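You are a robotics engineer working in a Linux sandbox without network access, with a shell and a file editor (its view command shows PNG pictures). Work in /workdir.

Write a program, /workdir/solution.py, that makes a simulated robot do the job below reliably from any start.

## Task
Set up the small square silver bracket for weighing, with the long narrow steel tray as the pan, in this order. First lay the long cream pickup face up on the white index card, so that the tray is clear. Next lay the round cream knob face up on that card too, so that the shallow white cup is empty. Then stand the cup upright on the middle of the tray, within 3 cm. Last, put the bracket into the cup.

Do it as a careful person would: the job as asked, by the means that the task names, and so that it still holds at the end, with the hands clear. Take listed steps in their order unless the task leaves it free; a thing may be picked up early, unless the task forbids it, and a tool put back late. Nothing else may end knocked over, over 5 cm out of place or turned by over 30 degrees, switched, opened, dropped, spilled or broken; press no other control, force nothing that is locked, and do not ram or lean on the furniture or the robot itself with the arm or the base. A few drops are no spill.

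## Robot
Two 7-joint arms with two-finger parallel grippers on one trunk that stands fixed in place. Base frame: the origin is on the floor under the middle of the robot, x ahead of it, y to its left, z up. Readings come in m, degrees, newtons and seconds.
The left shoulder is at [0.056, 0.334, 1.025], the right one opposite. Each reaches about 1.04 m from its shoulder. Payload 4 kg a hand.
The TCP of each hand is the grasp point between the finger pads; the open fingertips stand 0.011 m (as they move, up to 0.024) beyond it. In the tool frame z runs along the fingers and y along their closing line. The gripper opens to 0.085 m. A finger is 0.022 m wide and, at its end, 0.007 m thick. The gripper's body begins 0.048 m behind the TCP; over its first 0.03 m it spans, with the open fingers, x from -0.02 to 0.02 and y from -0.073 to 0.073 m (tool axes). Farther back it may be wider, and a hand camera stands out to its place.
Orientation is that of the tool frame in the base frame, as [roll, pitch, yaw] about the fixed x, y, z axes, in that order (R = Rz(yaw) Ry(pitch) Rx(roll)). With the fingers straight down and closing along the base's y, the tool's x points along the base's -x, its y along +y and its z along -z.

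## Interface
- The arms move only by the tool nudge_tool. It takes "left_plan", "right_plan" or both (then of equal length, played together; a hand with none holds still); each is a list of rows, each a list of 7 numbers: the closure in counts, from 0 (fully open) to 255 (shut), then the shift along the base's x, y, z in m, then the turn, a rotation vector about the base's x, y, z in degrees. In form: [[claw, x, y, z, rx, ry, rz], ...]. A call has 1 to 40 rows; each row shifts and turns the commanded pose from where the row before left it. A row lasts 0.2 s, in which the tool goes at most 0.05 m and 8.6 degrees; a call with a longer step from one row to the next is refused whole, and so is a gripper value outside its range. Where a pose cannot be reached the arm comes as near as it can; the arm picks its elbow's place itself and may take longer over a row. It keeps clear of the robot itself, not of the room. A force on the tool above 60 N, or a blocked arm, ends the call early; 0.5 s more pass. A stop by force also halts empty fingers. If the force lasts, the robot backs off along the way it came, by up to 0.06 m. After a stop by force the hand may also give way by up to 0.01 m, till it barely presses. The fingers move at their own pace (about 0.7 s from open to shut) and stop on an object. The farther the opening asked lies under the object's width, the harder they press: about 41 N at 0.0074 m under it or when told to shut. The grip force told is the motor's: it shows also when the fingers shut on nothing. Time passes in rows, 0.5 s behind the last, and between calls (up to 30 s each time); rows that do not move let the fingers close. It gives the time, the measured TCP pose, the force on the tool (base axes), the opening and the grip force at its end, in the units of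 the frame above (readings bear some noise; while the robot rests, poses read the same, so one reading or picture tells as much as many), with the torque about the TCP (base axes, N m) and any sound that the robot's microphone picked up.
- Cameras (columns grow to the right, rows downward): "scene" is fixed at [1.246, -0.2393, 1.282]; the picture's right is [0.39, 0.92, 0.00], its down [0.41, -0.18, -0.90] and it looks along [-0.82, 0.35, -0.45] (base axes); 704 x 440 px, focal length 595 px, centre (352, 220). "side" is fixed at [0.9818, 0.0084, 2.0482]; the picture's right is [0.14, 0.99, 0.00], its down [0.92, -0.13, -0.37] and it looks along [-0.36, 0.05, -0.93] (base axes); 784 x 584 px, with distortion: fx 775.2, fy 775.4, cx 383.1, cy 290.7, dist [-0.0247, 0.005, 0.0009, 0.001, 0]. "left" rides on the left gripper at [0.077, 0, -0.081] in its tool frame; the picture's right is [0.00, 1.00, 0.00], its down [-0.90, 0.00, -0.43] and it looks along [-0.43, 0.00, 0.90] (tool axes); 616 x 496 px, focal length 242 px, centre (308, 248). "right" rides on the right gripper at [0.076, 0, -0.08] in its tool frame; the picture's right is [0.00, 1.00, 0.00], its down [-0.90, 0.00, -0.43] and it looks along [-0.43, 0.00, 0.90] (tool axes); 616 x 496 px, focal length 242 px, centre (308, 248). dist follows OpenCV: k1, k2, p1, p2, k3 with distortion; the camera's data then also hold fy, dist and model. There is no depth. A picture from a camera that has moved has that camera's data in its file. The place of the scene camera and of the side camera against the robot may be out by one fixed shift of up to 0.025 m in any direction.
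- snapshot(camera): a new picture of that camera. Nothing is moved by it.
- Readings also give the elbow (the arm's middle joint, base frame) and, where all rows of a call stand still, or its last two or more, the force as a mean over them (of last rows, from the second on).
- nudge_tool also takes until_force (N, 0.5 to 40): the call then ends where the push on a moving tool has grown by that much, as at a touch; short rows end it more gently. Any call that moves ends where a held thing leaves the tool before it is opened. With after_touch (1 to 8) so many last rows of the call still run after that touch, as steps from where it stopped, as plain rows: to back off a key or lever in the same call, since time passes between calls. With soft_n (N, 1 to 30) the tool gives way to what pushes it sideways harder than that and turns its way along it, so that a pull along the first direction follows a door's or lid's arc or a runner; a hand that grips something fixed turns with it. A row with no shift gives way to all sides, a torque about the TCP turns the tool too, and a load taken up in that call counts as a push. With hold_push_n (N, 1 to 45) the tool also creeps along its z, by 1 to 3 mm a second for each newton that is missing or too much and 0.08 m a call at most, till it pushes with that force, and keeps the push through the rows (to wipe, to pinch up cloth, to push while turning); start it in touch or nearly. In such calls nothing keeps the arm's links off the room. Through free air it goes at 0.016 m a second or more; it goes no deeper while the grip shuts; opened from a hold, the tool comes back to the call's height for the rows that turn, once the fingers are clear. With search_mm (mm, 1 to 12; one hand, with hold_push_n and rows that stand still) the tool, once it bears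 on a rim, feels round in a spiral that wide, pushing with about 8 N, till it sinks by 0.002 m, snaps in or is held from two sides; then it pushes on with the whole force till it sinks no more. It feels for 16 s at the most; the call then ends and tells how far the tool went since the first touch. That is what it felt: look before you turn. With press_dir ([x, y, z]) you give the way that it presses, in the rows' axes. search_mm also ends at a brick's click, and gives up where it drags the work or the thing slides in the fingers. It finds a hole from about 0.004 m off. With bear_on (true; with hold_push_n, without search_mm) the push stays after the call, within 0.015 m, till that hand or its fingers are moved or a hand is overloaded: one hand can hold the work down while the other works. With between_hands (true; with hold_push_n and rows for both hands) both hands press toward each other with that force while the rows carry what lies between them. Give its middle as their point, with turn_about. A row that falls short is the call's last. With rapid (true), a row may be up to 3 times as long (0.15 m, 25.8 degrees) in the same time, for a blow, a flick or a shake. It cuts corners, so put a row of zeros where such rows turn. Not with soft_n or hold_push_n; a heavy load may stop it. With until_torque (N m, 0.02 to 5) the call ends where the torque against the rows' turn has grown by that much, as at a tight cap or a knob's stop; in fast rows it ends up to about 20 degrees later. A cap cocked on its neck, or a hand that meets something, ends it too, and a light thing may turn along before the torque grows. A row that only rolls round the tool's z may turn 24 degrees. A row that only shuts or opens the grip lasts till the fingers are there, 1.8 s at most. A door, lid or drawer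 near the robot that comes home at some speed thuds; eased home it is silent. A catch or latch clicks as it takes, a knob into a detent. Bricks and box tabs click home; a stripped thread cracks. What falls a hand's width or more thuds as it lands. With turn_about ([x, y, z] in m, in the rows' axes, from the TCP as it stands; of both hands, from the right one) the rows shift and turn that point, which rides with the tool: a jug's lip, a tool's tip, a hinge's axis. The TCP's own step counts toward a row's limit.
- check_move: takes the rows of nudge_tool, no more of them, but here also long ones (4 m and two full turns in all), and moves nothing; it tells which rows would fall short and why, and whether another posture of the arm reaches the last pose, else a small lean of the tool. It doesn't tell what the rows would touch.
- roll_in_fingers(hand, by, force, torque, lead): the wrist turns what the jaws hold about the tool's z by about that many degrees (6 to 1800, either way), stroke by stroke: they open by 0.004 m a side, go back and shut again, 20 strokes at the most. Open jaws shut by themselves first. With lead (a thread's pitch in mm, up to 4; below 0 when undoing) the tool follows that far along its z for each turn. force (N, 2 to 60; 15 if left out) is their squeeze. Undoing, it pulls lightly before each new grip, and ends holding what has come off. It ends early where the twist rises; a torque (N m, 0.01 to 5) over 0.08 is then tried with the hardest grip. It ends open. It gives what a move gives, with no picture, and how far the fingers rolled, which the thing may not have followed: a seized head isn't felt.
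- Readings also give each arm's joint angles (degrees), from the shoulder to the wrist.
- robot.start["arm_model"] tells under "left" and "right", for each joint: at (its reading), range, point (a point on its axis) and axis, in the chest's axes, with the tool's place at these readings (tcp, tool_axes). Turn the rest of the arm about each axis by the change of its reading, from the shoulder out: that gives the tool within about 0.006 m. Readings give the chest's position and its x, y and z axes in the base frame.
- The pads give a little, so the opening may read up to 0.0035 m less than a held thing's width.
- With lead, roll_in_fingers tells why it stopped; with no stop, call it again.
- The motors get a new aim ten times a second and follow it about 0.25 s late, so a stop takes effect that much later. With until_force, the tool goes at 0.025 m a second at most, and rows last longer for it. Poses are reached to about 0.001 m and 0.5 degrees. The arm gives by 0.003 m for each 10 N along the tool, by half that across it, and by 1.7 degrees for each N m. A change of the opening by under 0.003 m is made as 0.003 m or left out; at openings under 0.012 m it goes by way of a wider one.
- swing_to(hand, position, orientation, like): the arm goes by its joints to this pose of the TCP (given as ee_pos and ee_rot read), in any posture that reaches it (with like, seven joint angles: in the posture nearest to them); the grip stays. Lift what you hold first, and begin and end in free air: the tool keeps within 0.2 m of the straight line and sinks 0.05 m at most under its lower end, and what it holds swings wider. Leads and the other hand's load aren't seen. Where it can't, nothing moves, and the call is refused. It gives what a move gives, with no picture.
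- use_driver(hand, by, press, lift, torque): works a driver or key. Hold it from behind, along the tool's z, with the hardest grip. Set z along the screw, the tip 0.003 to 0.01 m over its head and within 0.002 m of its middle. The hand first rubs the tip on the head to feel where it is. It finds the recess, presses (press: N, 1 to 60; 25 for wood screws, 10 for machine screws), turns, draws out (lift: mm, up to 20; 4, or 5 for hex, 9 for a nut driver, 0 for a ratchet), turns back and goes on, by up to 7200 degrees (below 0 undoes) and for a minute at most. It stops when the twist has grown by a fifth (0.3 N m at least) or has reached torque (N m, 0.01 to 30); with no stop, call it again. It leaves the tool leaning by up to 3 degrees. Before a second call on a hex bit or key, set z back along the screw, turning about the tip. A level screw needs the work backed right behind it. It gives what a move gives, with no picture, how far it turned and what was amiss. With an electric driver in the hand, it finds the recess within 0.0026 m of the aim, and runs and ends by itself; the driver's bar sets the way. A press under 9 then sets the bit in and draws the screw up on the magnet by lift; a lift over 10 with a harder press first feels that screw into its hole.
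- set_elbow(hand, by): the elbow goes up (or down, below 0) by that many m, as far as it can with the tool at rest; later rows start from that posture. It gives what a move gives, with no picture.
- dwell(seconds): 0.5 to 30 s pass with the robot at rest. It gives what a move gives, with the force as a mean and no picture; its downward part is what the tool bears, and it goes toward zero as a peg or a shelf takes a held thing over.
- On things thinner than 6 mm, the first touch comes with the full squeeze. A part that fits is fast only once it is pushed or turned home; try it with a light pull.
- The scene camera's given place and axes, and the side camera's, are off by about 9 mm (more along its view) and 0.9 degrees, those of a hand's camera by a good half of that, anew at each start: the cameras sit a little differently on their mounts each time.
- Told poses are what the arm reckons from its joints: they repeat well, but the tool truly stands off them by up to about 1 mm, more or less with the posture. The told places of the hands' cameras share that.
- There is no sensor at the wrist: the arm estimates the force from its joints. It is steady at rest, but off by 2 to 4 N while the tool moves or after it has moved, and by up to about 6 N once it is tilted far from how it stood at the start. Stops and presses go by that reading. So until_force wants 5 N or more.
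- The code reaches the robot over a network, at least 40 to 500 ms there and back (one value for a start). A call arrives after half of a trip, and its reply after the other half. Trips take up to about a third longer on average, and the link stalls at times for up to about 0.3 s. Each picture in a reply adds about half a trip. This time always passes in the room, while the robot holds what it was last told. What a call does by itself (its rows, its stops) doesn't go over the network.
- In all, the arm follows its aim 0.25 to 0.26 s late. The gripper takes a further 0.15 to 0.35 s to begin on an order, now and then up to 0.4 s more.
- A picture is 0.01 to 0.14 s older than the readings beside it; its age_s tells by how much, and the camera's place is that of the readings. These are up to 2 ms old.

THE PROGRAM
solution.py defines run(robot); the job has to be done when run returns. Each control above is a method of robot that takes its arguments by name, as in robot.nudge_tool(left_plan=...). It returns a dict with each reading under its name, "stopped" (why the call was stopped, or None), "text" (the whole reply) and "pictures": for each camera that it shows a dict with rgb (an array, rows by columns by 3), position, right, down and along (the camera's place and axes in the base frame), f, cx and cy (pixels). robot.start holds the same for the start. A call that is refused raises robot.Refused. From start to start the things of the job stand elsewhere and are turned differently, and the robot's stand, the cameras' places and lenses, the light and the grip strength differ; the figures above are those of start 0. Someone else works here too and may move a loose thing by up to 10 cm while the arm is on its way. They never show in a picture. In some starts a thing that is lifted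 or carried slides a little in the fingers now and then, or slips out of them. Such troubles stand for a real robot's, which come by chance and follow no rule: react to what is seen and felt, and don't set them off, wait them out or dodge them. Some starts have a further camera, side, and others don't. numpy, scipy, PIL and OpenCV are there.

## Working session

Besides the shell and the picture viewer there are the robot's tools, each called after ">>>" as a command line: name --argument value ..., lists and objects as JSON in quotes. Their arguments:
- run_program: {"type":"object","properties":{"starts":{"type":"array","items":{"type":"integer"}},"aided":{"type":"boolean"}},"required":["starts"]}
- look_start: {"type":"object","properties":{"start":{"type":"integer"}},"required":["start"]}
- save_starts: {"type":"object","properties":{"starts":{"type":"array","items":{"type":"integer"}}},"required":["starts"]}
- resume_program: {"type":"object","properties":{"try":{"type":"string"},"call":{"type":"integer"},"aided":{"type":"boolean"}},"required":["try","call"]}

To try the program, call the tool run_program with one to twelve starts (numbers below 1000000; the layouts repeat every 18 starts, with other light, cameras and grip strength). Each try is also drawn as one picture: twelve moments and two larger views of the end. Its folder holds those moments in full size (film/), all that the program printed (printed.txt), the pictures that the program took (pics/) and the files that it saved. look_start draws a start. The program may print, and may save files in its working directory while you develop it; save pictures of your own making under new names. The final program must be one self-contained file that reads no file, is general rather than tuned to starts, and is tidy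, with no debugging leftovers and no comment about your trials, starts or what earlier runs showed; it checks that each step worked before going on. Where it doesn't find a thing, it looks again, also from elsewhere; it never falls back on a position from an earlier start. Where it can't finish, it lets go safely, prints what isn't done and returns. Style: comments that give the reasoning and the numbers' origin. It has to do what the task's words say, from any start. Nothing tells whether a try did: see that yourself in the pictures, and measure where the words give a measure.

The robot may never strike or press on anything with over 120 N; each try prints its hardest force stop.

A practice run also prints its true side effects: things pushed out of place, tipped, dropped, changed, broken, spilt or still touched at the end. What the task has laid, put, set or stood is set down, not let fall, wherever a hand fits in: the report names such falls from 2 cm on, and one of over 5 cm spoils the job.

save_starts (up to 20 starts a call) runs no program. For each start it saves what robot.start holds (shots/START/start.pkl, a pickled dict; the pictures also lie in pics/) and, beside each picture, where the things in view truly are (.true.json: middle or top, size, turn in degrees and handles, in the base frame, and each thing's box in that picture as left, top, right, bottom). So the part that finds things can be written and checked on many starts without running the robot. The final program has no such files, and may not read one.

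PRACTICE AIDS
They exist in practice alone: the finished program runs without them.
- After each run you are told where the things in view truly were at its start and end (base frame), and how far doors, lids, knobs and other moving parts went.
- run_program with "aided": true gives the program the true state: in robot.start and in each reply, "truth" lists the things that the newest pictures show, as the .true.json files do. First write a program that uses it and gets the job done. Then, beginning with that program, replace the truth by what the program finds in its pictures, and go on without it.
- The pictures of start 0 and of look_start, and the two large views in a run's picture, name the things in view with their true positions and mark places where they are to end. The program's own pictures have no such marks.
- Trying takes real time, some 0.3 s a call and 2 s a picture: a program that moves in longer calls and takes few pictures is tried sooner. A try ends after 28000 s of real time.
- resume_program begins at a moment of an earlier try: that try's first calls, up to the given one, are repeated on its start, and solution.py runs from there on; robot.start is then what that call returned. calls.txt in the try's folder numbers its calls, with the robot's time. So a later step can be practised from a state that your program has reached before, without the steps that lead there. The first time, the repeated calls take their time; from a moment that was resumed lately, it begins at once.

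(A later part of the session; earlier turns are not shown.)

View /workdir/pics/ends_card.png

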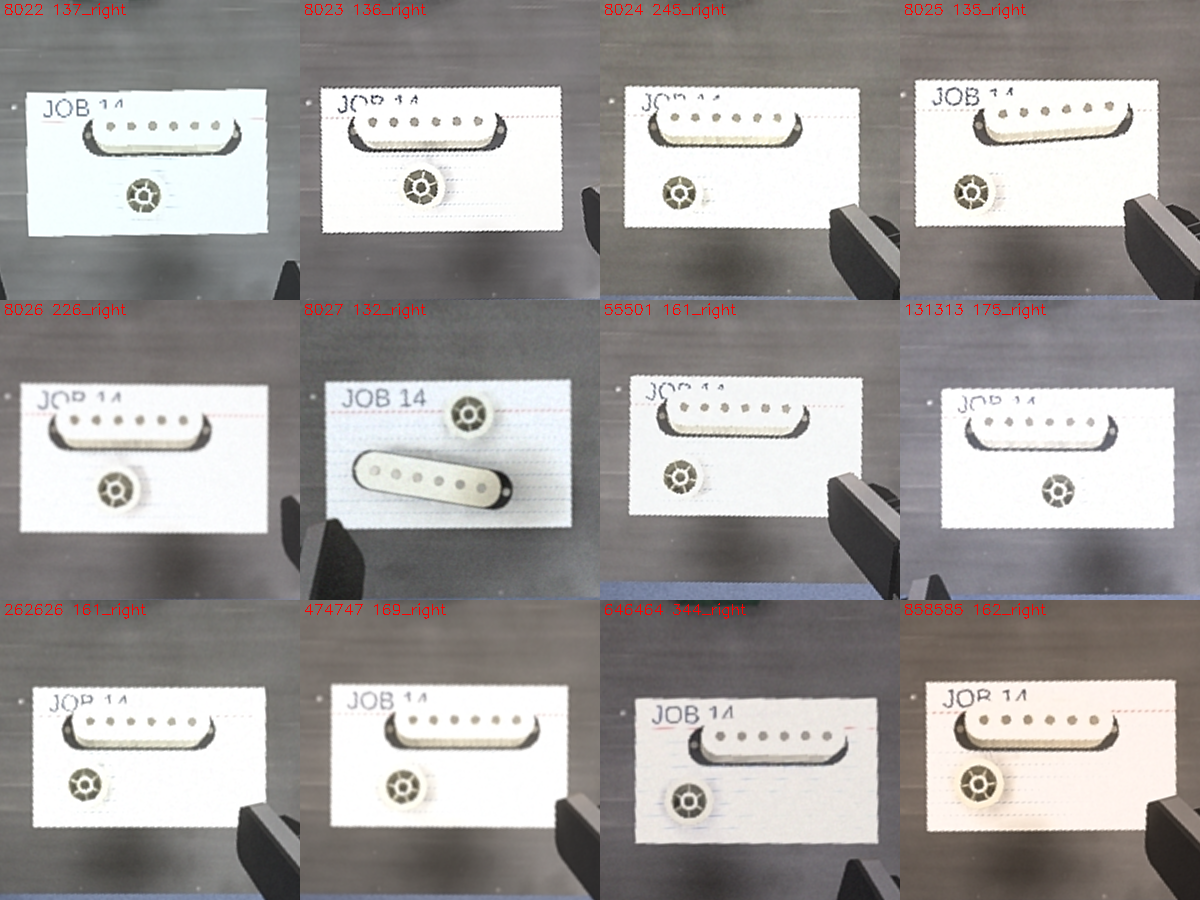

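View /workdir/pics/ends_cup.png

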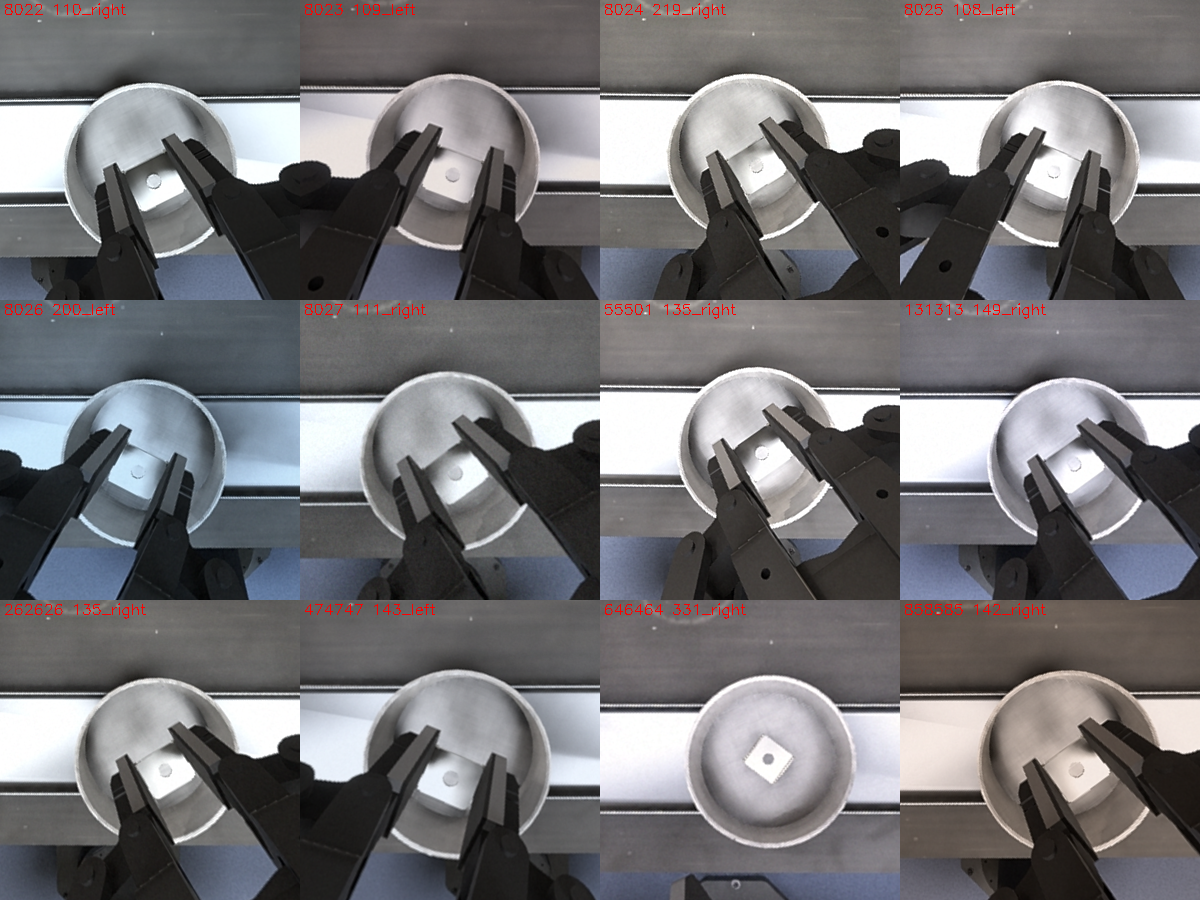

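```bash
cd /workdir && cmp solution.py <(cat src_v9/*.py) && cmp solution.py runs/061_start8022/solution.py && cmp solution.py runs/060_start8010/solution.py && echo "same file as tested"; grep -nE "open\(|pickle|imwrite|truth|TODO|debug|start [0-9]|run [0-9]|trial|time\.sleep|^import|^from" solution.py; echo ---; for d in runs/060_* runs/061_*; do n=$(grep -c "left the tool" $d/printed.txt); [ $n -gt 0 ] && echo "$d slips $n"; done; echo; cat runs/060_*/printed.txt runs/061_*/printed.txt | sed -E 's/row [0-9]+ \((left|right) hand\)/row N/' | sort | uniq -c; sed -n 1,560p solution.py
```

```text
same file as tested
12:import contextlib
13:import copy
14:import itertools
15:import math
16:from dataclasses import dataclass, replace
18:import cv2
19:import numpy as np
20:from scipy.optimize import least_squares, minimize
21:from scipy.spatial.transform import Rotation
---
runs/060_start8014 slips 2
runs/060_start8015 slips 1
runs/060_start8020 slips 1
runs/061_start131313 slips 1
runs/061_start646464 slips 3
runs/061_start8024 slips 2
runs/061_start8026 slips 2
runs/061_start858585 slips 1

     24 All four steps are done.
     13 Looking again: stopped in row N: the held thing left the tool; the commanded pose is now the measured one
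      2 Looking again: the bracket has been moved
      1 Looking again: the bracket is not seen upright where it was set down
      1 Looking again: the bracket is not squarely between the fingers
      1 Looking again: the card has not been found
      1 Looking again: the fingers met something on their way down to the knob
      1 Looking again: the knob has been moved
      2 Looking again: the knob is not squarely between the fingers
      4 Looking again: the pickup has been moved
"""Set up the bracket for weighing.

The pickup and then the knob go onto the index card, the emptied cup onto the
middle of the tray, and the bracket into the cup.

Everything is found with the two hand cameras, which are first calibrated
against the bench. Each thing is looked at again right before it is gripped,
and each step is checked in a picture; a step that does not hold is redone.

Lengths are in m and angles in degrees, in the robot's base frame.
"""
import contextlib
import copy
import itertools
import math
from dataclasses import dataclass, replace

import cv2
import numpy as np
from scipy.optimize import least_squares, minimize
from scipy.spatial.transform import Rotation

HANDS = ("left", "right")
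SIDE = {"left": 1, "right": -1}         # sign of y on each hand's side
UP = np.array([0.0, 0.0, 1.0])


class Trouble(Exception):
    """An attempt went wrong; the job goes on from a fresh look."""


def turn2(angle):
    c, s = math.cos(math.radians(angle)), math.sin(math.radians(angle))
    return np.array([[c, -s], [s, c]])


def wrap(angle, period=360.0):
    return (angle + period / 2) % period - period / 2


def at_height(xy, z):
    xy = np.asarray(xy, float)
    return np.concatenate([xy, np.broadcast_to(np.asarray(z, float)[..., None],
                                               xy.shape[:-1] + (1,))], axis=-1)


# ------------------------------------------------------------------ the gripper

FINGER_HALF_WIDTH = 0.011
WIDEST = 0.0852


def tip_reach(opening):
    """How far the fingertips stand beyond the TCP: 11 mm when open and 24 mm at
    the most. They swing on an arc of 57 mm, measured by touching a bench."""
    return math.sqrt(0.057 ** 2 - (opening / 2 - 0.006) ** 2) - 0.0331


def claw_counts(opening):
    """The closure for an opening; each count takes 0.337 mm off it."""
    return int(np.clip(round((WIDEST - opening) / 0.000337), 0, 255))


def tool_axes(heading, lean):
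    """Tool axes (as columns) with a level closing line. The camera's side of
    the hand faces `heading`, and the fingers lean that way from straight down,
    which raises the camera and brings the wrist back toward the shoulder."""
    turn = Rotation.from_euler("yz", [-lean, heading], degrees=True)
    return turn.as_matrix() * [1.0, -1.0, -1.0]


# ------------------------------------------------------------------ pictures

class View:
    """A hand camera's picture, with the place that it was taken from."""

    def __init__(self, hand, picture, tcp, axes, opening):
        self.hand, self.tcp, self.axes, self.opening = hand, tcp, axes, opening
        self.rgb = np.ascontiguousarray(picture["rgb"])
        # Brightness, cream tint, and where the picture is burnt out all around. On
        # a log scale, so that an edge is as strong in shade as in light.
        logs = np.log(self.rgb.astype(np.float32) + 20)
        light = logs @ np.float32([0.3, 0.59, 0.11])
        burnt = shrink(blur(light, 0.7) > np.percentile(light, 99.5) - 0.05, 1)
        self.tones = np.dstack([light, logs[..., 0] - logs[..., 2], burnt]).astype(np.float32)
        self.f = picture["f"]
        # OpenCV counts from the first pixel's middle, the camera from its corner.
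        self.centre = np.array([picture["cx"], picture["cy"]]) - 0.5
        self.told_eye = np.array(picture["position"], float)
        self.told_frame = np.array([picture[k] for k in ("right", "down", "along")], float).T
        self.correct(np.zeros(6))

    def placed(self, mount):
        """The camera's place and axes, given its mount's error: a shift and a
        turn (radians), both in the camera's own axes."""
        return (self.told_eye + self.told_frame @ mount[:3],
                self.told_frame @ cv2.Rodrigues(np.array(mount[3:]))[0])

    def correct(self, mount):
        self.eye, self.frame = self.placed(mount)
        self.open_sight = np.ones(self.rgb.shape[:2], np.uint8)     # 0 where the sight is blocked
        self._hide_gripper()

    def pixels(self, points):
        local = (points - self.eye) @ self.frame
        return self.centre + self.f * local[..., :2] / np.maximum(local[..., 2:], 1e-3)

    def _hide(self, corners):
        outline = np.clip(self.pixels(corners), -5000, 5000).astype(np.int32)
        cv2.fillConvexPoly(self.open_sight, cv2.convexHull(outline), 0)

    def _hide_gripper(self):
        tip, gap = tip_reach(self.opening), self.opening / 2
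        # Cross-sections (z, inner y, outer y, half width) from a fingertip back
        # to the gripper's body, 1 to 2 mm larger than the parts.
        cuts = [(tip + 0.002, gap - 0.001, gap + 0.010, 0.012),
                (tip - 0.018, gap - 0.001, gap + 0.016, 0.013),
                (tip - 0.040, gap - 0.002, gap + 0.030, 0.018),
                (-0.050, 0.0, 0.075, 0.022), (-0.075, 0.0, 0.075, 0.040)]
        for sign, pair in itertools.product((1, -1), zip(cuts, cuts[1:])):
            corners = np.array([(x, sign * y, z) for z, inner, outer, half in pair
                                for y in (inner, outer) for x in (half, -half)])
            self._hide(self.tcp + corners @ self.axes.T)

    def behind(self, things):
        """A copy in which all that these things cover counts as out of sight."""
        view = copy.copy(self)
        view.open_sight = self.open_sight.copy()
        for thing in things:
            view._hide(thing.hull(0.003))
        return view

    def from_above(self, grid, z, image):
        """A layer of the picture redrawn on a level grid at height z, and where it is valid."""
        uv = self.pixels(at_height(grid.points, z)).astype(np.float32)
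        return (cv2.remap(image, uv, None, cv2.INTER_LINEAR, borderMode=cv2.BORDER_REPLICATE),
                cv2.remap(self.open_sight, uv, None, cv2.INTER_NEAREST) > 0)


class Grid:
    """A level raster around a point; rows run along x and columns along y."""

    def __init__(self, middle, half_size, cell):
        self.cell = cell
        half = np.ceil(np.broadcast_to(half_size, 2) / cell).astype(int)
        self.origin = np.asarray(middle, float) - half * cell
        self.shape = tuple(2 * half + 1)
        self.points = self.place(np.moveaxis(np.indices(self.shape), 0, -1))

    def place(self, index):
        return self.origin + np.asarray(index) * self.cell


def blur(image, sigma):
    return cv2.GaussianBlur(image, (0, 0), sigma)


def shrink(mask, cells):
    return cv2.erode(mask.astype(np.uint8), np.ones((2 * cells + 1,) * 2, np.uint8),
                     borderValue=0) > 0


# ------------------------------------------------------------------ calibration

# The stretch in front of the robot that the hands can see and, in part, reach.
BENCH_MIDDLE, BENCH_HALF_SIZE = (0.72, 0.0), (0.32, 0.62)


def texture(view, grid, z):
    """Fine detail of the plane at height z, whatever the exposure."""
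    image, valid = view.from_above(grid, z, view.tones[..., 0])
    return blur(image, 1.0) - blur(image, 4.0), valid


def rough_bench_height(views):
    """The height at which the redrawn pictures agree best. The cells are as
    coarse as the cameras' errors, so that those do not matter yet."""
    grid = Grid(BENCH_MIDDLE, BENCH_HALF_SIZE, 0.006)

    def agreement(z):
        layers = np.array([np.clip(detail, -0.1, 0.1) * shrink(valid, 3)
                           for detail, valid in (texture(v, grid, z) for v in views)])
        return (layers.sum(0) ** 2).sum() / (layers ** 2).sum()

    # The bench lies somewhere under the fingertips of the lowest view.
    lowest = min(v.tcp[2] for v in views)
    return max(np.arange(lowest - 0.45, lowest - 0.04, 0.008), key=agreement)


def matched_spots(views, z, cell, search):
    """Spots of the bench seen in two views: (first, second, ray, ray) for each
    pair of views, with the rays in the cameras' axes."""
    grid, patch = Grid(BENCH_MIDDLE, BENCH_HALF_SIZE, cell), 8
    layers = [texture(v, grid, z) for v in views]
    usable = [shrink(valid, patch + search) for _, valid in layers]
    pairs = []
    for i, first in enumerate(views):
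        corners = cv2.goodFeaturesToTrack(layers[i][0], 150, 1e-4, 12, blockSize=7,
                                          mask=usable[i].astype(np.uint8))
        corners = [] if corners is None else corners[:, 0, ::-1].astype(int)
        for j in range(i + 1, len(views)):
            found = []
            for r, c in corners:
                if not usable[j][r, c]:
                    continue
                wide = patch + search
                fit = cv2.matchTemplate(
                    layers[j][0][r - wide:r + wide + 1, c - wide:c + wide + 1],
                    layers[i][0][r - patch:r + patch + 1, c - patch:c + patch + 1],
                    cv2.TM_CCOEFF_NORMED)
                a, b = np.unravel_index(fit.argmax(), fit.shape)
                if fit[a, b] > 0.6 and 0 < a < 2 * search and 0 < b < 2 * search:
                    found.append([(r, c), (r - search + a + summit(fit[a - 1:a + 2, b]),
                                           c - search + b + summit(fit[a, b - 1:b + 2]))])
            if found:
                spots = at_height(grid.place(found), z)
                pairs.append((first, views[j], (spots[:, 0] - first.eye) @ first.frame,
                              (spots[:, 1] - views[j].eye) @ views[j].frame))
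    return pairs


def summit(three):
    """Offset of the top of the parabola through three samples."""
    return 0.5 * (three[2] - three[0]) / max(2 * three[1] - three[0] - three[2], 1e-9)


def calibrate(views, bench=None):
    """Each hand camera's mount error and, unless it is given, the bench's height:
    the values with which rays to one spot from different poses meet on one level
    plane. Returns them with the number of spots that agree to 1 mm."""
    for view in views:
        view.correct(np.zeros(6))
    guess = np.zeros(12) if bench else np.append(np.zeros(12), rough_bench_height(views))
    # The mounts are known to about 5 mm and 0.5 degrees.
    spread = np.tile([0.005] * 3 + [math.radians(0.5)] * 3, 2)

    def mounts(values):
        return dict(zip(HANDS, values[:12].reshape(2, 6)))

    def height(values):
        return bench or values[12]

    def gaps(values, pairs):
        placed = {view: view.placed(mounts(values)[view.hand]) for view in views}

        def landing(view, rays):
            eye, frame = placed[view]
            rays = rays @ frame.T
            return eye[:2] + rays[:, :2] * (height(values) - eye[2]) / rays[:, 2:]

        return np.concatenate([landing(a, ray_a) - landing(b, ray_b)
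                               for a, b, ray_a, ray_b in pairs])

    # Coarse to fine. The Cauchy loss sheds spots that lie above the bench or
    # have been moved between two pictures.
    for cell, search, scatter in ((0.003, 10, 0.003), (0.0015, 4, 0.001), (0.0012, 3, 0.0004)):
        pairs = matched_spots(views, height(guess), cell, search)
        if not pairs:
            return mounts(guess), height(guess), 0
        guess = least_squares(
            lambda values: np.append(gaps(values, pairs) / scatter, 0.5 * values[:12] / spread),
            guess, loss="cauchy", x_scale=0.005, max_nfev=40).x
        for view in views:
            view.correct(mounts(guess)[view.hand])
    agreeing = int((np.linalg.norm(gaps(guess, pairs), axis=1) < 0.001).sum())
    return mounts(guess), height(guess), agreeing


# ------------------------------------------------------------------ the things

# Measured sizes. Each thing's own x runs along its longer side.
CARD_HALF = np.array([0.0635, 0.038])
TRAY_HALF, TRAY_HEIGHT, TRAY_FLOOR, TRAY_WALL = np.array([0.165, 0.035]), 0.012, 0.004, 0.006
CUP_RADIUS, CUP_HEIGHT, CUP_FLOOR, CUP_WALL = 0.0455, 0.030, 0.004, 0.003
PICKUP_HALF, COVER_HALF, PICKUP_HEIGHT = np.array([0.042, 0.0105]), np.array([0.035, 0.009]), 0.015
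KNOB_RADIUS, KNOB_HEIGHT = 0.012, 0.012
BRACKET_HALF, BRACKET_HEIGHT = np.array([0.012, 0.0107]), 0.0035

KINDS = ("card", "tray", "cup", "pickup", "knob", "bracket")    # vessels before their contents
# A thing's form is its kind, unless it has fallen over. Turning it once leads to the next
# form. On its side, the knob has its face toward its +x and the pickup toward its +y.
FALLEN = {"tipped pickup": "pickup", "tipped knob": "knob", "upturned knob": "tipped knob",
          "tipped bracket": "bracket"}
ROUND = ("cup", "knob", "upturned knob")

# Half size and corner radius of each form's footprint, and its height.
SHAPES = {"card": (CARD_HALF, 0.0, 0.0), "tray": (TRAY_HALF, 0.005, TRAY_HEIGHT),
          "cup": (CUP_RADIUS, CUP_RADIUS, CUP_HEIGHT),
          "pickup": (PICKUP_HALF, PICKUP_HALF[1], PICKUP_HEIGHT),
          "tipped pickup": (np.array([PICKUP_HALF[0], PICKUP_HEIGHT / 2]), 0.0, 2 * PICKUP_HALF[1]),
          "knob": (KNOB_RADIUS, KNOB_RADIUS, KNOB_HEIGHT),
          "upturned knob": (KNOB_RADIUS, KNOB_RADIUS, KNOB_HEIGHT),
          "tipped knob": (KNOB_RADIUS, KNOB_RADIUS, 2 * KNOB_RADIUS),
          "bracket": (BRACKET_HALF, 0.0, BRACKET_HEIGHT),
          "tipped bracket": (np.array([BRACKET_HALF[0], 0.005]), 0.0, 2 * BRACKET_HALF[1])}


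def kind_of(form):
    return form.split()[-1]


def period(form):
    """The turn after which a form that is not round looks the same again."""
    return 360 if form in FALLEN else 180


@dataclass(frozen=True, eq=False)
class Thing:
    form: str
    xy: np.ndarray
    yaw: float
    base: float             # height of its underside
    score: float = 0.0      # the share of its outline that the pictures bear out
    seen: float = 0.0       # and the share that was in sight

    @property
    def kind(self):
        return kind_of(self.form)

    @property
    def rating(self):
        """The score, with what is out of sight counting only half against it."""
        return 2 * self.score / (1 + self.seen)

    @property
    def top(self):
        return self.base + SHAPES[self.form][2]

    def local(self, xy):
        return (np.asarray(xy) - self.xy) @ turn2(self.yaw)

    def world(self, xy):
        return self.xy + np.asarray(xy) @ turn2(self.yaw).T

    def outside(self, xy):
        """How far points lie outside its footprint; below 0 within it."""
        half, corner, _ = SHAPES[self.form]
        over = np.abs(self.local(xy)) - half + corner
        return np.linalg.norm(np.maximum(over, 0), axis=-1) + np.minimum(over.max(-1), 0) - corner

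    def off_solid(self, xy):
        """Like outside(), but of a vessel only the wall is in the way."""
        distance = self.outside(xy)
        wall = {"tray": TRAY_WALL, "cup": CUP_WALL}.get(self.kind)
        return distance if wall is None else np.maximum(distance, -distance - wall)

    def rim(self, margin=0.0):
        """Points around its footprint's corners."""
        half, corner, _ = SHAPES[self.form]
        angles = np.radians(np.arange(7.5, 360, 15))
        ways = np.column_stack([np.cos(angles), np.sin(angles)])
        return self.world(np.sign(ways) * (half - corner) + ways * (corner + margin))

    def hull(self, margin=0.0):
        return np.vstack([at_height(self.rim(margin), z) for z in (self.base, self.top)])


def edge(points, normals, z, weight, sure):
    """Part of an outline, as rows of four complex numbers: the point (x + iy),
    its height, and what it asks of the two layers of edge_field(). The weight is
    above 0 where the inside is the brighter side, and `sure` tells how far that
    can be relied on; for the rest, any edge that runs the right way will do."""
    return np.column_stack([points, np.full(len(points), z),
                            normals * weight * sure / len(points),
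                            normals ** 2 * abs(weight) * (1 - sure) / len(points)])


def spun(edges, yaw):
    return edges * np.exp(1j * math.radians(yaw) * np.array([1, 0, 1, 2]))


def flat(values):
    """Complex numbers as pairs of reals along the last axis, for OpenCV."""
    return np.ascontiguousarray(values, np.complex64).view(np.float32)


def mirrored(edges):
    """Edges and their twins half a turn away, sharing their weight."""
    return np.vstack([edges, spun(edges, 180)]) * [1, 1, 0.5, 0.5]


def arc(radius, z, weight, sure=1.0, middle=0.0, span=360.0):
    count = max(8, int(radius * math.radians(span) / 0.002))
    normals = np.exp(1j * np.radians(span * ((np.arange(count) + 0.5) / count - 0.5)))
    return edge(middle + radius * normals, normals, z, weight, sure)


def line(start, end, z, weight, sure=1.0):
    """A straight edge, with the inside on its left."""
    count = max(6, int(abs(end - start) / 0.002))
    normal = -1j * (end - start) / abs(end - start)
    return edge(np.linspace(start, end, count), np.full(count, normal), z, weight, sure)


def sides(half, z, weight, sure=1.0, corner=0.0, ends=False):
    """The two long sides of a rectangle, or its two ends, short of the corners."""
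    (along, across), normal = (half[::-1], 1) if ends else (half, 1j)
    start, end = (normal * complex(across, sign * (along - corner)) for sign in (-1, 1))
    return mirrored(line(start, end, z, weight, sure))


def hoop(along, radius, weight, sure=0.0, lower=False):
    """The upper or lower half of a circle around the axis of a knob on its side.
    That axis rises by 14 degrees toward the skirt, at +x, and is 10 mm up midway.
    Heights are rounded to 3 mm, so that few planes have to be drawn."""
    sin, cos = math.sin(math.radians(14)), math.cos(math.radians(14))
    angles = np.radians(np.linspace(-84, 84, 12) + 180 * lower)
    up, aside = np.cos(angles), np.sin(angles)
    normals = -up + 1j * sin * aside
    return edge(along * cos - radius * (sin * up - 1j * aside), normals / abs(normals),
                3 * np.round((0.01 + along * sin + radius * cos * up) / 3, 3), weight, sure)


def outline(*edges):
    edges = np.vstack(edges)
    edges[:, 2:] /= np.abs(edges[:, 2:]).sum()
    return edges


# The ends of long things weigh more than their length would give them, or any
# straight edge would pass for them. Bare metal is brighter or darker than what
# lies beside it, depending on what it mirrors.
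OUTLINES = {
    "card": outline(sides(CARD_HALF, 0, 1), sides(CARD_HALF, 0, 1, ends=True)),
    # The rolled rim shines as a line 3 mm wide, and the floor is lighter than the wall.
    "tray": outline(*[sides(TRAY_HALF - inset, z, weight * share, 1.0, 0.008, ends)
                      for inset, z, weight in ((0, TRAY_HEIGHT, 1), (0.003, TRAY_HEIGHT, -0.6),
                                               (TRAY_WALL, TRAY_FLOOR, 0.7))
                      for ends, share in ((False, 1), (True, 0.6))]),
    "cup": outline(arc(CUP_RADIUS + 0.0004, CUP_HEIGHT, 1, 0.5),
                   arc(CUP_RADIUS - CUP_WALL, CUP_HEIGHT, -0.7)),
    # A cream cover with six poles, 10.4 mm apart, on a black plate with two ears.
    "pickup": outline(
        sides(COVER_HALF, PICKUP_HEIGHT, 0.8, 0.3, corner=COVER_HALF[1]),
        mirrored(arc(0.0093, PICKUP_HEIGHT, 1, 0.3, 0.026, 180)),
        *[arc(0.0024, PICKUP_HEIGHT, -0.1, 0.3, 0.0104 * (k - 2.5)) for k in range(6)],
        mirrored(arc(0.0105, 0.001, -0.7, 1.0, 0.032, 160))),
    # The black plate's foot, its ears and its joint with the cover; the cover's ends and face.
    "tipped pickup": outline(line(-0.034 - 0.0085j, 0.034 - 0.0085j, 0.001, -1),
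                             line(-0.036 - 0.005j, -0.041 - 0.005j, 0.017, -0.3),
                             line(0.041 - 0.005j, 0.036 - 0.005j, 0.017, -0.3),
                             line(-0.033 - 0.0042j, 0.033 - 0.0042j, 0.019, 1),
                             line(0.035 - 0.004j, 0.035 + 0.007j, 0.01, 0.8, 0.3),
                             line(-0.035 + 0.007j, -0.035 - 0.004j, 0.01, 0.8, 0.3),
                             line(0.031 + 0.0085j, -0.031 + 0.0085j, 0.017, 0.8, 0.3)),
    # The knob's face as it lies in the cup: skirt, dark hollow, socket and bore.
    "knob": outline(arc(KNOB_RADIUS, KNOB_HEIGHT, 0.5, 0.3), arc(0.0084, KNOB_HEIGHT, -1),
                    arc(0.0048, KNOB_HEIGHT, 0.5), arc(0.002, KNOB_HEIGHT, -0.3)),
    "upturned knob": outline(arc(KNOB_RADIUS, 0.001, 1, 0.0), arc(0.0083, KNOB_HEIGHT, 1, 0.7)),
    # Its two flanks, the cap, the skirt's back, the dark hollow and the skirt's foot.
    "tipped knob": outline(line(-0.0058 - 0.0085j, 0.0035 - 0.0098j, 0.009, 1, 0.0),
                           line(0.0035 + 0.0098j, -0.0058 + 0.0085j, 0.009, 1, 0.0),
                           hoop(-0.006, 0.0083, 1), hoop(0.0042, KNOB_RADIUS, 1),
                           hoop(0.006, 0.0095, -1, 1.0), hoop(0.006, KNOB_RADIUS, 0.6, lower=True)),
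    "bracket": outline(sides(BRACKET_HALF, BRACKET_HEIGHT, 1, 0.3, 0.002),
                       sides(BRACKET_HALF, BRACKET_HEIGHT, 1, 0.3, 0.002, ends=True),
                       arc(0.003, BRACKET_HEIGHT, -1.4)),
    # On its edge its faces are dark, and its top edge shines as a line 2.4 mm wide.
    "tipped bracket": outline(sides((BRACKET_HALF[0], 0.0012), 2 * BRACKET_HALF[1], 1),
                              sides((BRACKET_HALF[0], 0.0012), 2 * BRACKET_HALF[1], 1, ends=True)),
}


def edge_field(views, grid, z):
    """The edges on the plane at height z, in two complex layers of size up to 1:
    the way in which it gets darker, and the way across any edge of brightness or
    colour, its angle doubled so that both senses agree. Also how well each cell is
    seen. Near views count more in the mean, and burnt-out places hardly at all."""
    total, weights = np.zeros(grid.shape + (2,), np.complex64), np.zeros(grid.shape, np.float32)
    seen = np.zeros(grid.shape, np.float32)
    for view in views:
        tones, valid = view.from_above(grid, z, view.tones)
        if not valid.any():
            continue
        tones = blur(tones, max(0.5, 0.0005 / grid.cell))
        along_x, along_y = np.gradient(tones[..., :2], grid.cell, axis=(0, 1))
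        slopes = along_x + 1j * along_y
        darker, across = -slopes[..., 0], (slopes ** 2).sum(2)
        # An edge counts half at 4 % a millimetre, well over the bench's grain.
        darker /= np.abs(darker) + 40
        across /= np.abs(across) + 40 * np.sqrt(np.abs(across)) + 1e-6
        weight = valid * (1 - 0.9 * tones[..., 2]) / (
            ((grid.points - view.eye[:2]) ** 2).sum(2) + (view.eye[2] - z) ** 2)
        total += np.dstack([darker, across]) * weight[..., None]
        weights += weight
        seen = np.maximum(seen, valid * (1 - 0.5 * tones[..., 2]))
    return total / np.maximum(weights, 1e-6)[..., None], seen


def footprint(kind, yaw):
    """Points on a thing's outline, from its middle."""
    return flat(spun(OUTLINES[kind], yaw)[:, :1])


def levels(form):
    """An outline's edges, height by height."""
    edges = OUTLINES[form]
    return {z: edges[edges[:, 1] == z] for z in np.unique(edges[:, 1].real)}


def candidates(form, views, base, middle, half_size):
    """The three best (xy, yaw) of an outline, tried at every cell and turn."""
    radius = np.abs(OUTLINES[form][:, 0]).max()
    fine = form in ("tipped knob", "tipped bracket")    # their edges lie close together
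    cell = 0.001 if fine else 0.0015 if radius < 0.05 else 0.002
    pad = int(radius / cell) + 2
    grid = Grid(middle, np.add(half_size, pad * cell), cell)
    fields = [(edges, flat(edge_field(views, grid, base + z)[0]))
              for z, edges in levels(form).items()]
    # Between two turns that are tried, the outline's far end moves by two cells.
    yaws = [0.0] if form in ROUND else np.arange(0, period(form), math.degrees(2 * cell / radius))
    best, best_yaw = -1.0, 0.0
    for yaw in yaws:
        score = 0.0
        for edges, field in fields:
            edges = spun(edges, yaw)
            cells = np.rint(flat(edges[:, :1]) / cell).astype(int) + pad
            kernel = np.zeros((2 * pad + 1, 2 * pad + 1, 4), np.float32)
            np.add.at(kernel, tuple(cells.T), flat(edges[:, 2:]))
            score = score + cv2.matchTemplate(field, kernel, cv2.TM_CCORR)
        best_yaw, best = np.where(score > best, yaw, best_yaw), np.maximum(score, best)
    found = []
    for _ in range(3):
        r, c = np.unravel_index(best.argmax(), best.shape)
        found.append((grid.place((r + pad, c + pad)), float(best_yaw[r, c])))
        best[max(r - 3, 0):r + 4, max(c - 3, 0):c + 4] = -1
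    return found


def fitted(form, views, base, xy, yaw):
    """The outline settled onto the pictures' edges from a pose near the right one."""
    points = spun(OUTLINES[form], yaw)[:, :1]
    grid = Grid(xy, np.abs(flat(points)).max(0) + 0.012, 0.0005)
    fields = []
    for z, edges in levels(form).items():
        field, seen = edge_field(views, grid, base + z)
        fields.append((edges, flat(field), seen))

    def pose(step):     # each of the three steps moves the outline by about a millimetre
        turned = 0.0 if form in ROUND else math.degrees(0.001 * step[2] / np.abs(points).max())
        return xy + 0.001 * step[:2], yaw + turned

    def fit(step):
        (place, angle), score, share = pose(step), 0.0, 0.0
        for edges, field, seen in fields:
            edges = spun(edges, angle)
            cells = (place + flat(edges[:, :1]) - grid.origin) / grid.cell
            cells = cells[None, :, ::-1].astype(np.float32)
            score += (cv2.remap(field, cells, None, cv2.INTER_LINEAR)[0] * flat(edges[:, 2:])).sum()
            share += cv2.remap(seen, cells, None, cv2.INTER_LINEAR)[0] @ np.abs(edges[:, 2:]).sum(1)
        return score, share

    step = minimize(lambda step: -fit(step)[0], np.zeros(3), method="Nelder-Mead",
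                    options={"initial_simplex": np.vstack([np.zeros(3), np.eye(3)]),
                             "xatol": 0.05, "fatol": 1e-3}).x
    return Thing(form, *pose(step), base, *fit(step))


# ------------------------------------------------------------------ the scene
```

```bash
cd /workdir && sed -n 561,1155p solution.py | grep -nE '#|"""' | cut -c1-170 | head -220
```

```text
1:# A fit counts from here on. The things themselves score 0.55 to 0.9 in clear
2:# views; each limit lies above what other edges on the bench give that outline.
5:CLEAR = 0.15                # so much more leaves no doubt
6:CLUTTER_HEIGHT = 0.02       # allowed for small things that are not part of the job
7:MOVED = 0.11                # someone else may move a thing by up to 10 cm
11:    """Where the things were last seen, and where the bench is bare."""
14:        self.bench = 0.0                # its height, once that has been measured
16:        self.missing = set(KINDS)       # those that the last search did not find
21:        """What a thing may rest on other than the bench, uppermost first, each
22:        with the height of the thing's underside there."""
23:        # The cup is wider than the tray, so it stands on the tray's rim.
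32:                # The tray's wall is wide enough for the bracket to come to rest on top.
38:        """The best few fits in an area, on the bench and in the vessels."""
49:        """The views less what lies on a thing or beside it and might pass for a part of it."""
56:        """The thing as the views show it, right side up, or None. It is sought where
57:        it was last seen, then as far as it may have been moved, or else anywhere."""
62:            # With a long thing's ends out of sight, any place along its sides fits,
63:            # so each millimetre from the last place costs 0.01.
66:            # Where a thing is expected, a third of its outline will do, and a
67:            # quarter of that may be washed out by glare.
78:        """A thing's best fit around a place, whichever way up it lies."""
85:        """Find these things anew, vessels before what may lie in them."""
102:        """Bare bench is what has no strong edge and the bench's own colour."""
109:            # Most of what is seen beyond the tray is bench, and none of it floor.
123:        # Specks and stains are thinner than three cells.
127:            # A thing is smeared over the plane by about its height.
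137:        """The job's things that may be in this one's way."""
141:        """The room that points have to the job's other things and to clutter. Heights
142:        are known three times as well as places, so room above counts threefold."""
151:        """The height of whatever else lies within `margin` of each point."""
158:        """How far each point is from whatever else lies on the bench."""
163:        """Places 3 cm apart with bare bench around the thing, and room for the
164:        fingers where they stand out beyond it."""
173:# ------------------------------------------------------------------ planning
175:HOVER = 0.075       # back along the fingers from a grip, to look with open fingers
176:GAP = 0.008         # between each pad and the thing, before a grip and after it
177:# Room under a carried thing. It is kept small, so that a thing that slips has under
178:# 5 cm to fall, but covers how far each can tilt and slide while it is still held.
180:# Plans are compared by their costs, of which a slight drawback adds about 1.
181:CRAMPED = 12.0      # the cost of too little room for the fingers
204:        """How many rows it takes to a goal, at `step` and 7 degrees a row."""
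209:        # Headings are not wrapped, so the wrist never turns through its end stop.
216:    """Points (..., 3) turned about z by each heading: (headings, ..., 3)."""
222:    """What an arm can reach, from its model: the wrist has to lie within the
223:    length of upper arm and forearm from the shoulder."""
237:        """How much farther the arm could stretch or fold, with the fingers pointing
239:        stop the wrist is still 0.25 m from the shoulder."""
246:    """A way to hold a thing. Unless there is a `flip`, the lean stays the same
247:    from picking up to setting down, so the thing stays level."""
250:    width: float            # between the pads
251:    toe: float              # the fingertips' lowest corner above the thing's underside
252:    depth: float            # and under the height at which the pads bear on it
253:    tcp: np.ndarray         # the TCP from the middle of its underside, at heading 0
254:    yaw: float = 0.0        # the thing's yaw less the heading
256:    flip: float = 0.0       # the change of lean that turns a fallen thing over
269:        """The grip after its flip. The thing then stands on an edge, with its middle
270:        about 11 mm up, and settles into its next form when it is let go."""
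282:        """Points on the gripper's body and in the space that the fingers sweep as they
283:        close, from the same origin as `tcp`; so close that no wall passes between them."""
284:        # A finger is 7 mm thick at its end and twice that from 20 mm up.
291:        # The body's front edges, its back, and the camera.
298:    """The grip whose pads bear on a thing at the height `contact`, with the thing's
299:    middle so far ahead of them and to their left. Upright fingers cost least."""
301:    # At that height the leaning pad spans from `rear` to `front` of its lowest corner.
310:    """The ways to hold a thing, cheapest first: deep grips and wide gaps cost least."""
313:        # Across the cover or, failing that, by its round ends, over the ears. Low down, or
314:        # from above the tray's rim where that is in the way, though it may slide out of that.
322:        # It topples onto its plate once it is tilted by 40 degrees. For that it is held by
323:        # the cover's ends, with the pads clear of the ears. Else it is first moved as it lies.
329:        # By its ends, and tilted so that it falls flat. If it leans on the pickup, the pads have
330:        # to pass beside that, and they open wide as its place is then only roughly known.
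336:        # By the skirt, which is its widest part and on top. The fingers go well down,
337:        # as the mere tips would squeeze it out.
342:        # It topples into its next form once it is tilted past its edge: that takes 25
343:        # degrees from its side and 65 from its skirt. Where there is no room for the
344:        # leans that this calls for, it is first moved as it lies, if need be by its faces.
358:        # It is wider than the gripper opens, so by its wall, which is curved and
359:        # keeps the flat pads 5 mm apart.
363:        # With the fingertips just off the bench. Its two bent edges are best, as the
364:        # others are mere sheet if it lies on its back.
369:        # Upright pads ride up over so thin a thing; leaning ones catch it with a corner.
371:    # Beyond these leans the camera or the wrist comes too near the bench.
378:    """A place for a thing; with no yaw it may be turned any way."""
398:        self.failed = []        # plans whose grip or look did not work
404:        """The cheapest (cost, spot, heading) for a hand to be at one of the spots
405:        with this grip. The cost is infinite where it can't."""
408:            # The last joint turns 175 degrees either way from the arm's bearing.
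423:        # Places are known to about 2 mm; with less room than that the fingers may land on
424:        # something. Clutter is mapped more roughly, so it is only shunned.
428:        # After a failure another side, lean or hand is tried, which also changes the glare.
438:        """The best way for one hand to take a thing to one of the spots, if any,
439:        with its usual grips or with these."""
454:        """The next move toward the spots, and whether it ends there. Where no
455:        hand reaches both places well, the thing goes by way of the bare bench."""
475:        """The poses by which to carry a thing, always just over what lies on the way.
477:        may bend out from the robot to keep off the tray and the other things."""
478:        # The thing's underside and the fingers, in the tool's axes.
492:            # Climb by 8 mm a row. The arm rounds its path by about a row, so each
493:            # height holds a row longer.
496:            # A row over something counts as much as five that pass 2 cm clear of it.
505:# ------------------------------------------------------------------ the arms
507:TOUCH = 6.0     # N; the force estimate wanders by up to 4 N while the tool moves
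511:    """Moves the hands by poses and takes their pictures."""
537:        """Go to a pose by the joints, into the posture with the elbow up and the
538:        wrist's joints mid-range, from which every heading that is used is in reach."""
552:        """Take hands along their paths, a pose a row. Returns why they stopped
553:        early, or None."""
555:        for first in range(0, max(map(len, rows.values())), 40):    # 40 rows a call
563:        """Straight paths of equal length to the hands' goals."""
568:        """A move through free air, which has to arrive."""
580:        """A short move, as far as it gets."""
584:        """Creep to a pose; True if a touch ends it sooner. At 1.5 mm a row the
585:        stop's delay adds about 6 N, and the hand then eases off till it just rests."""
594:# ------------------------------------------------------------------ the job
```

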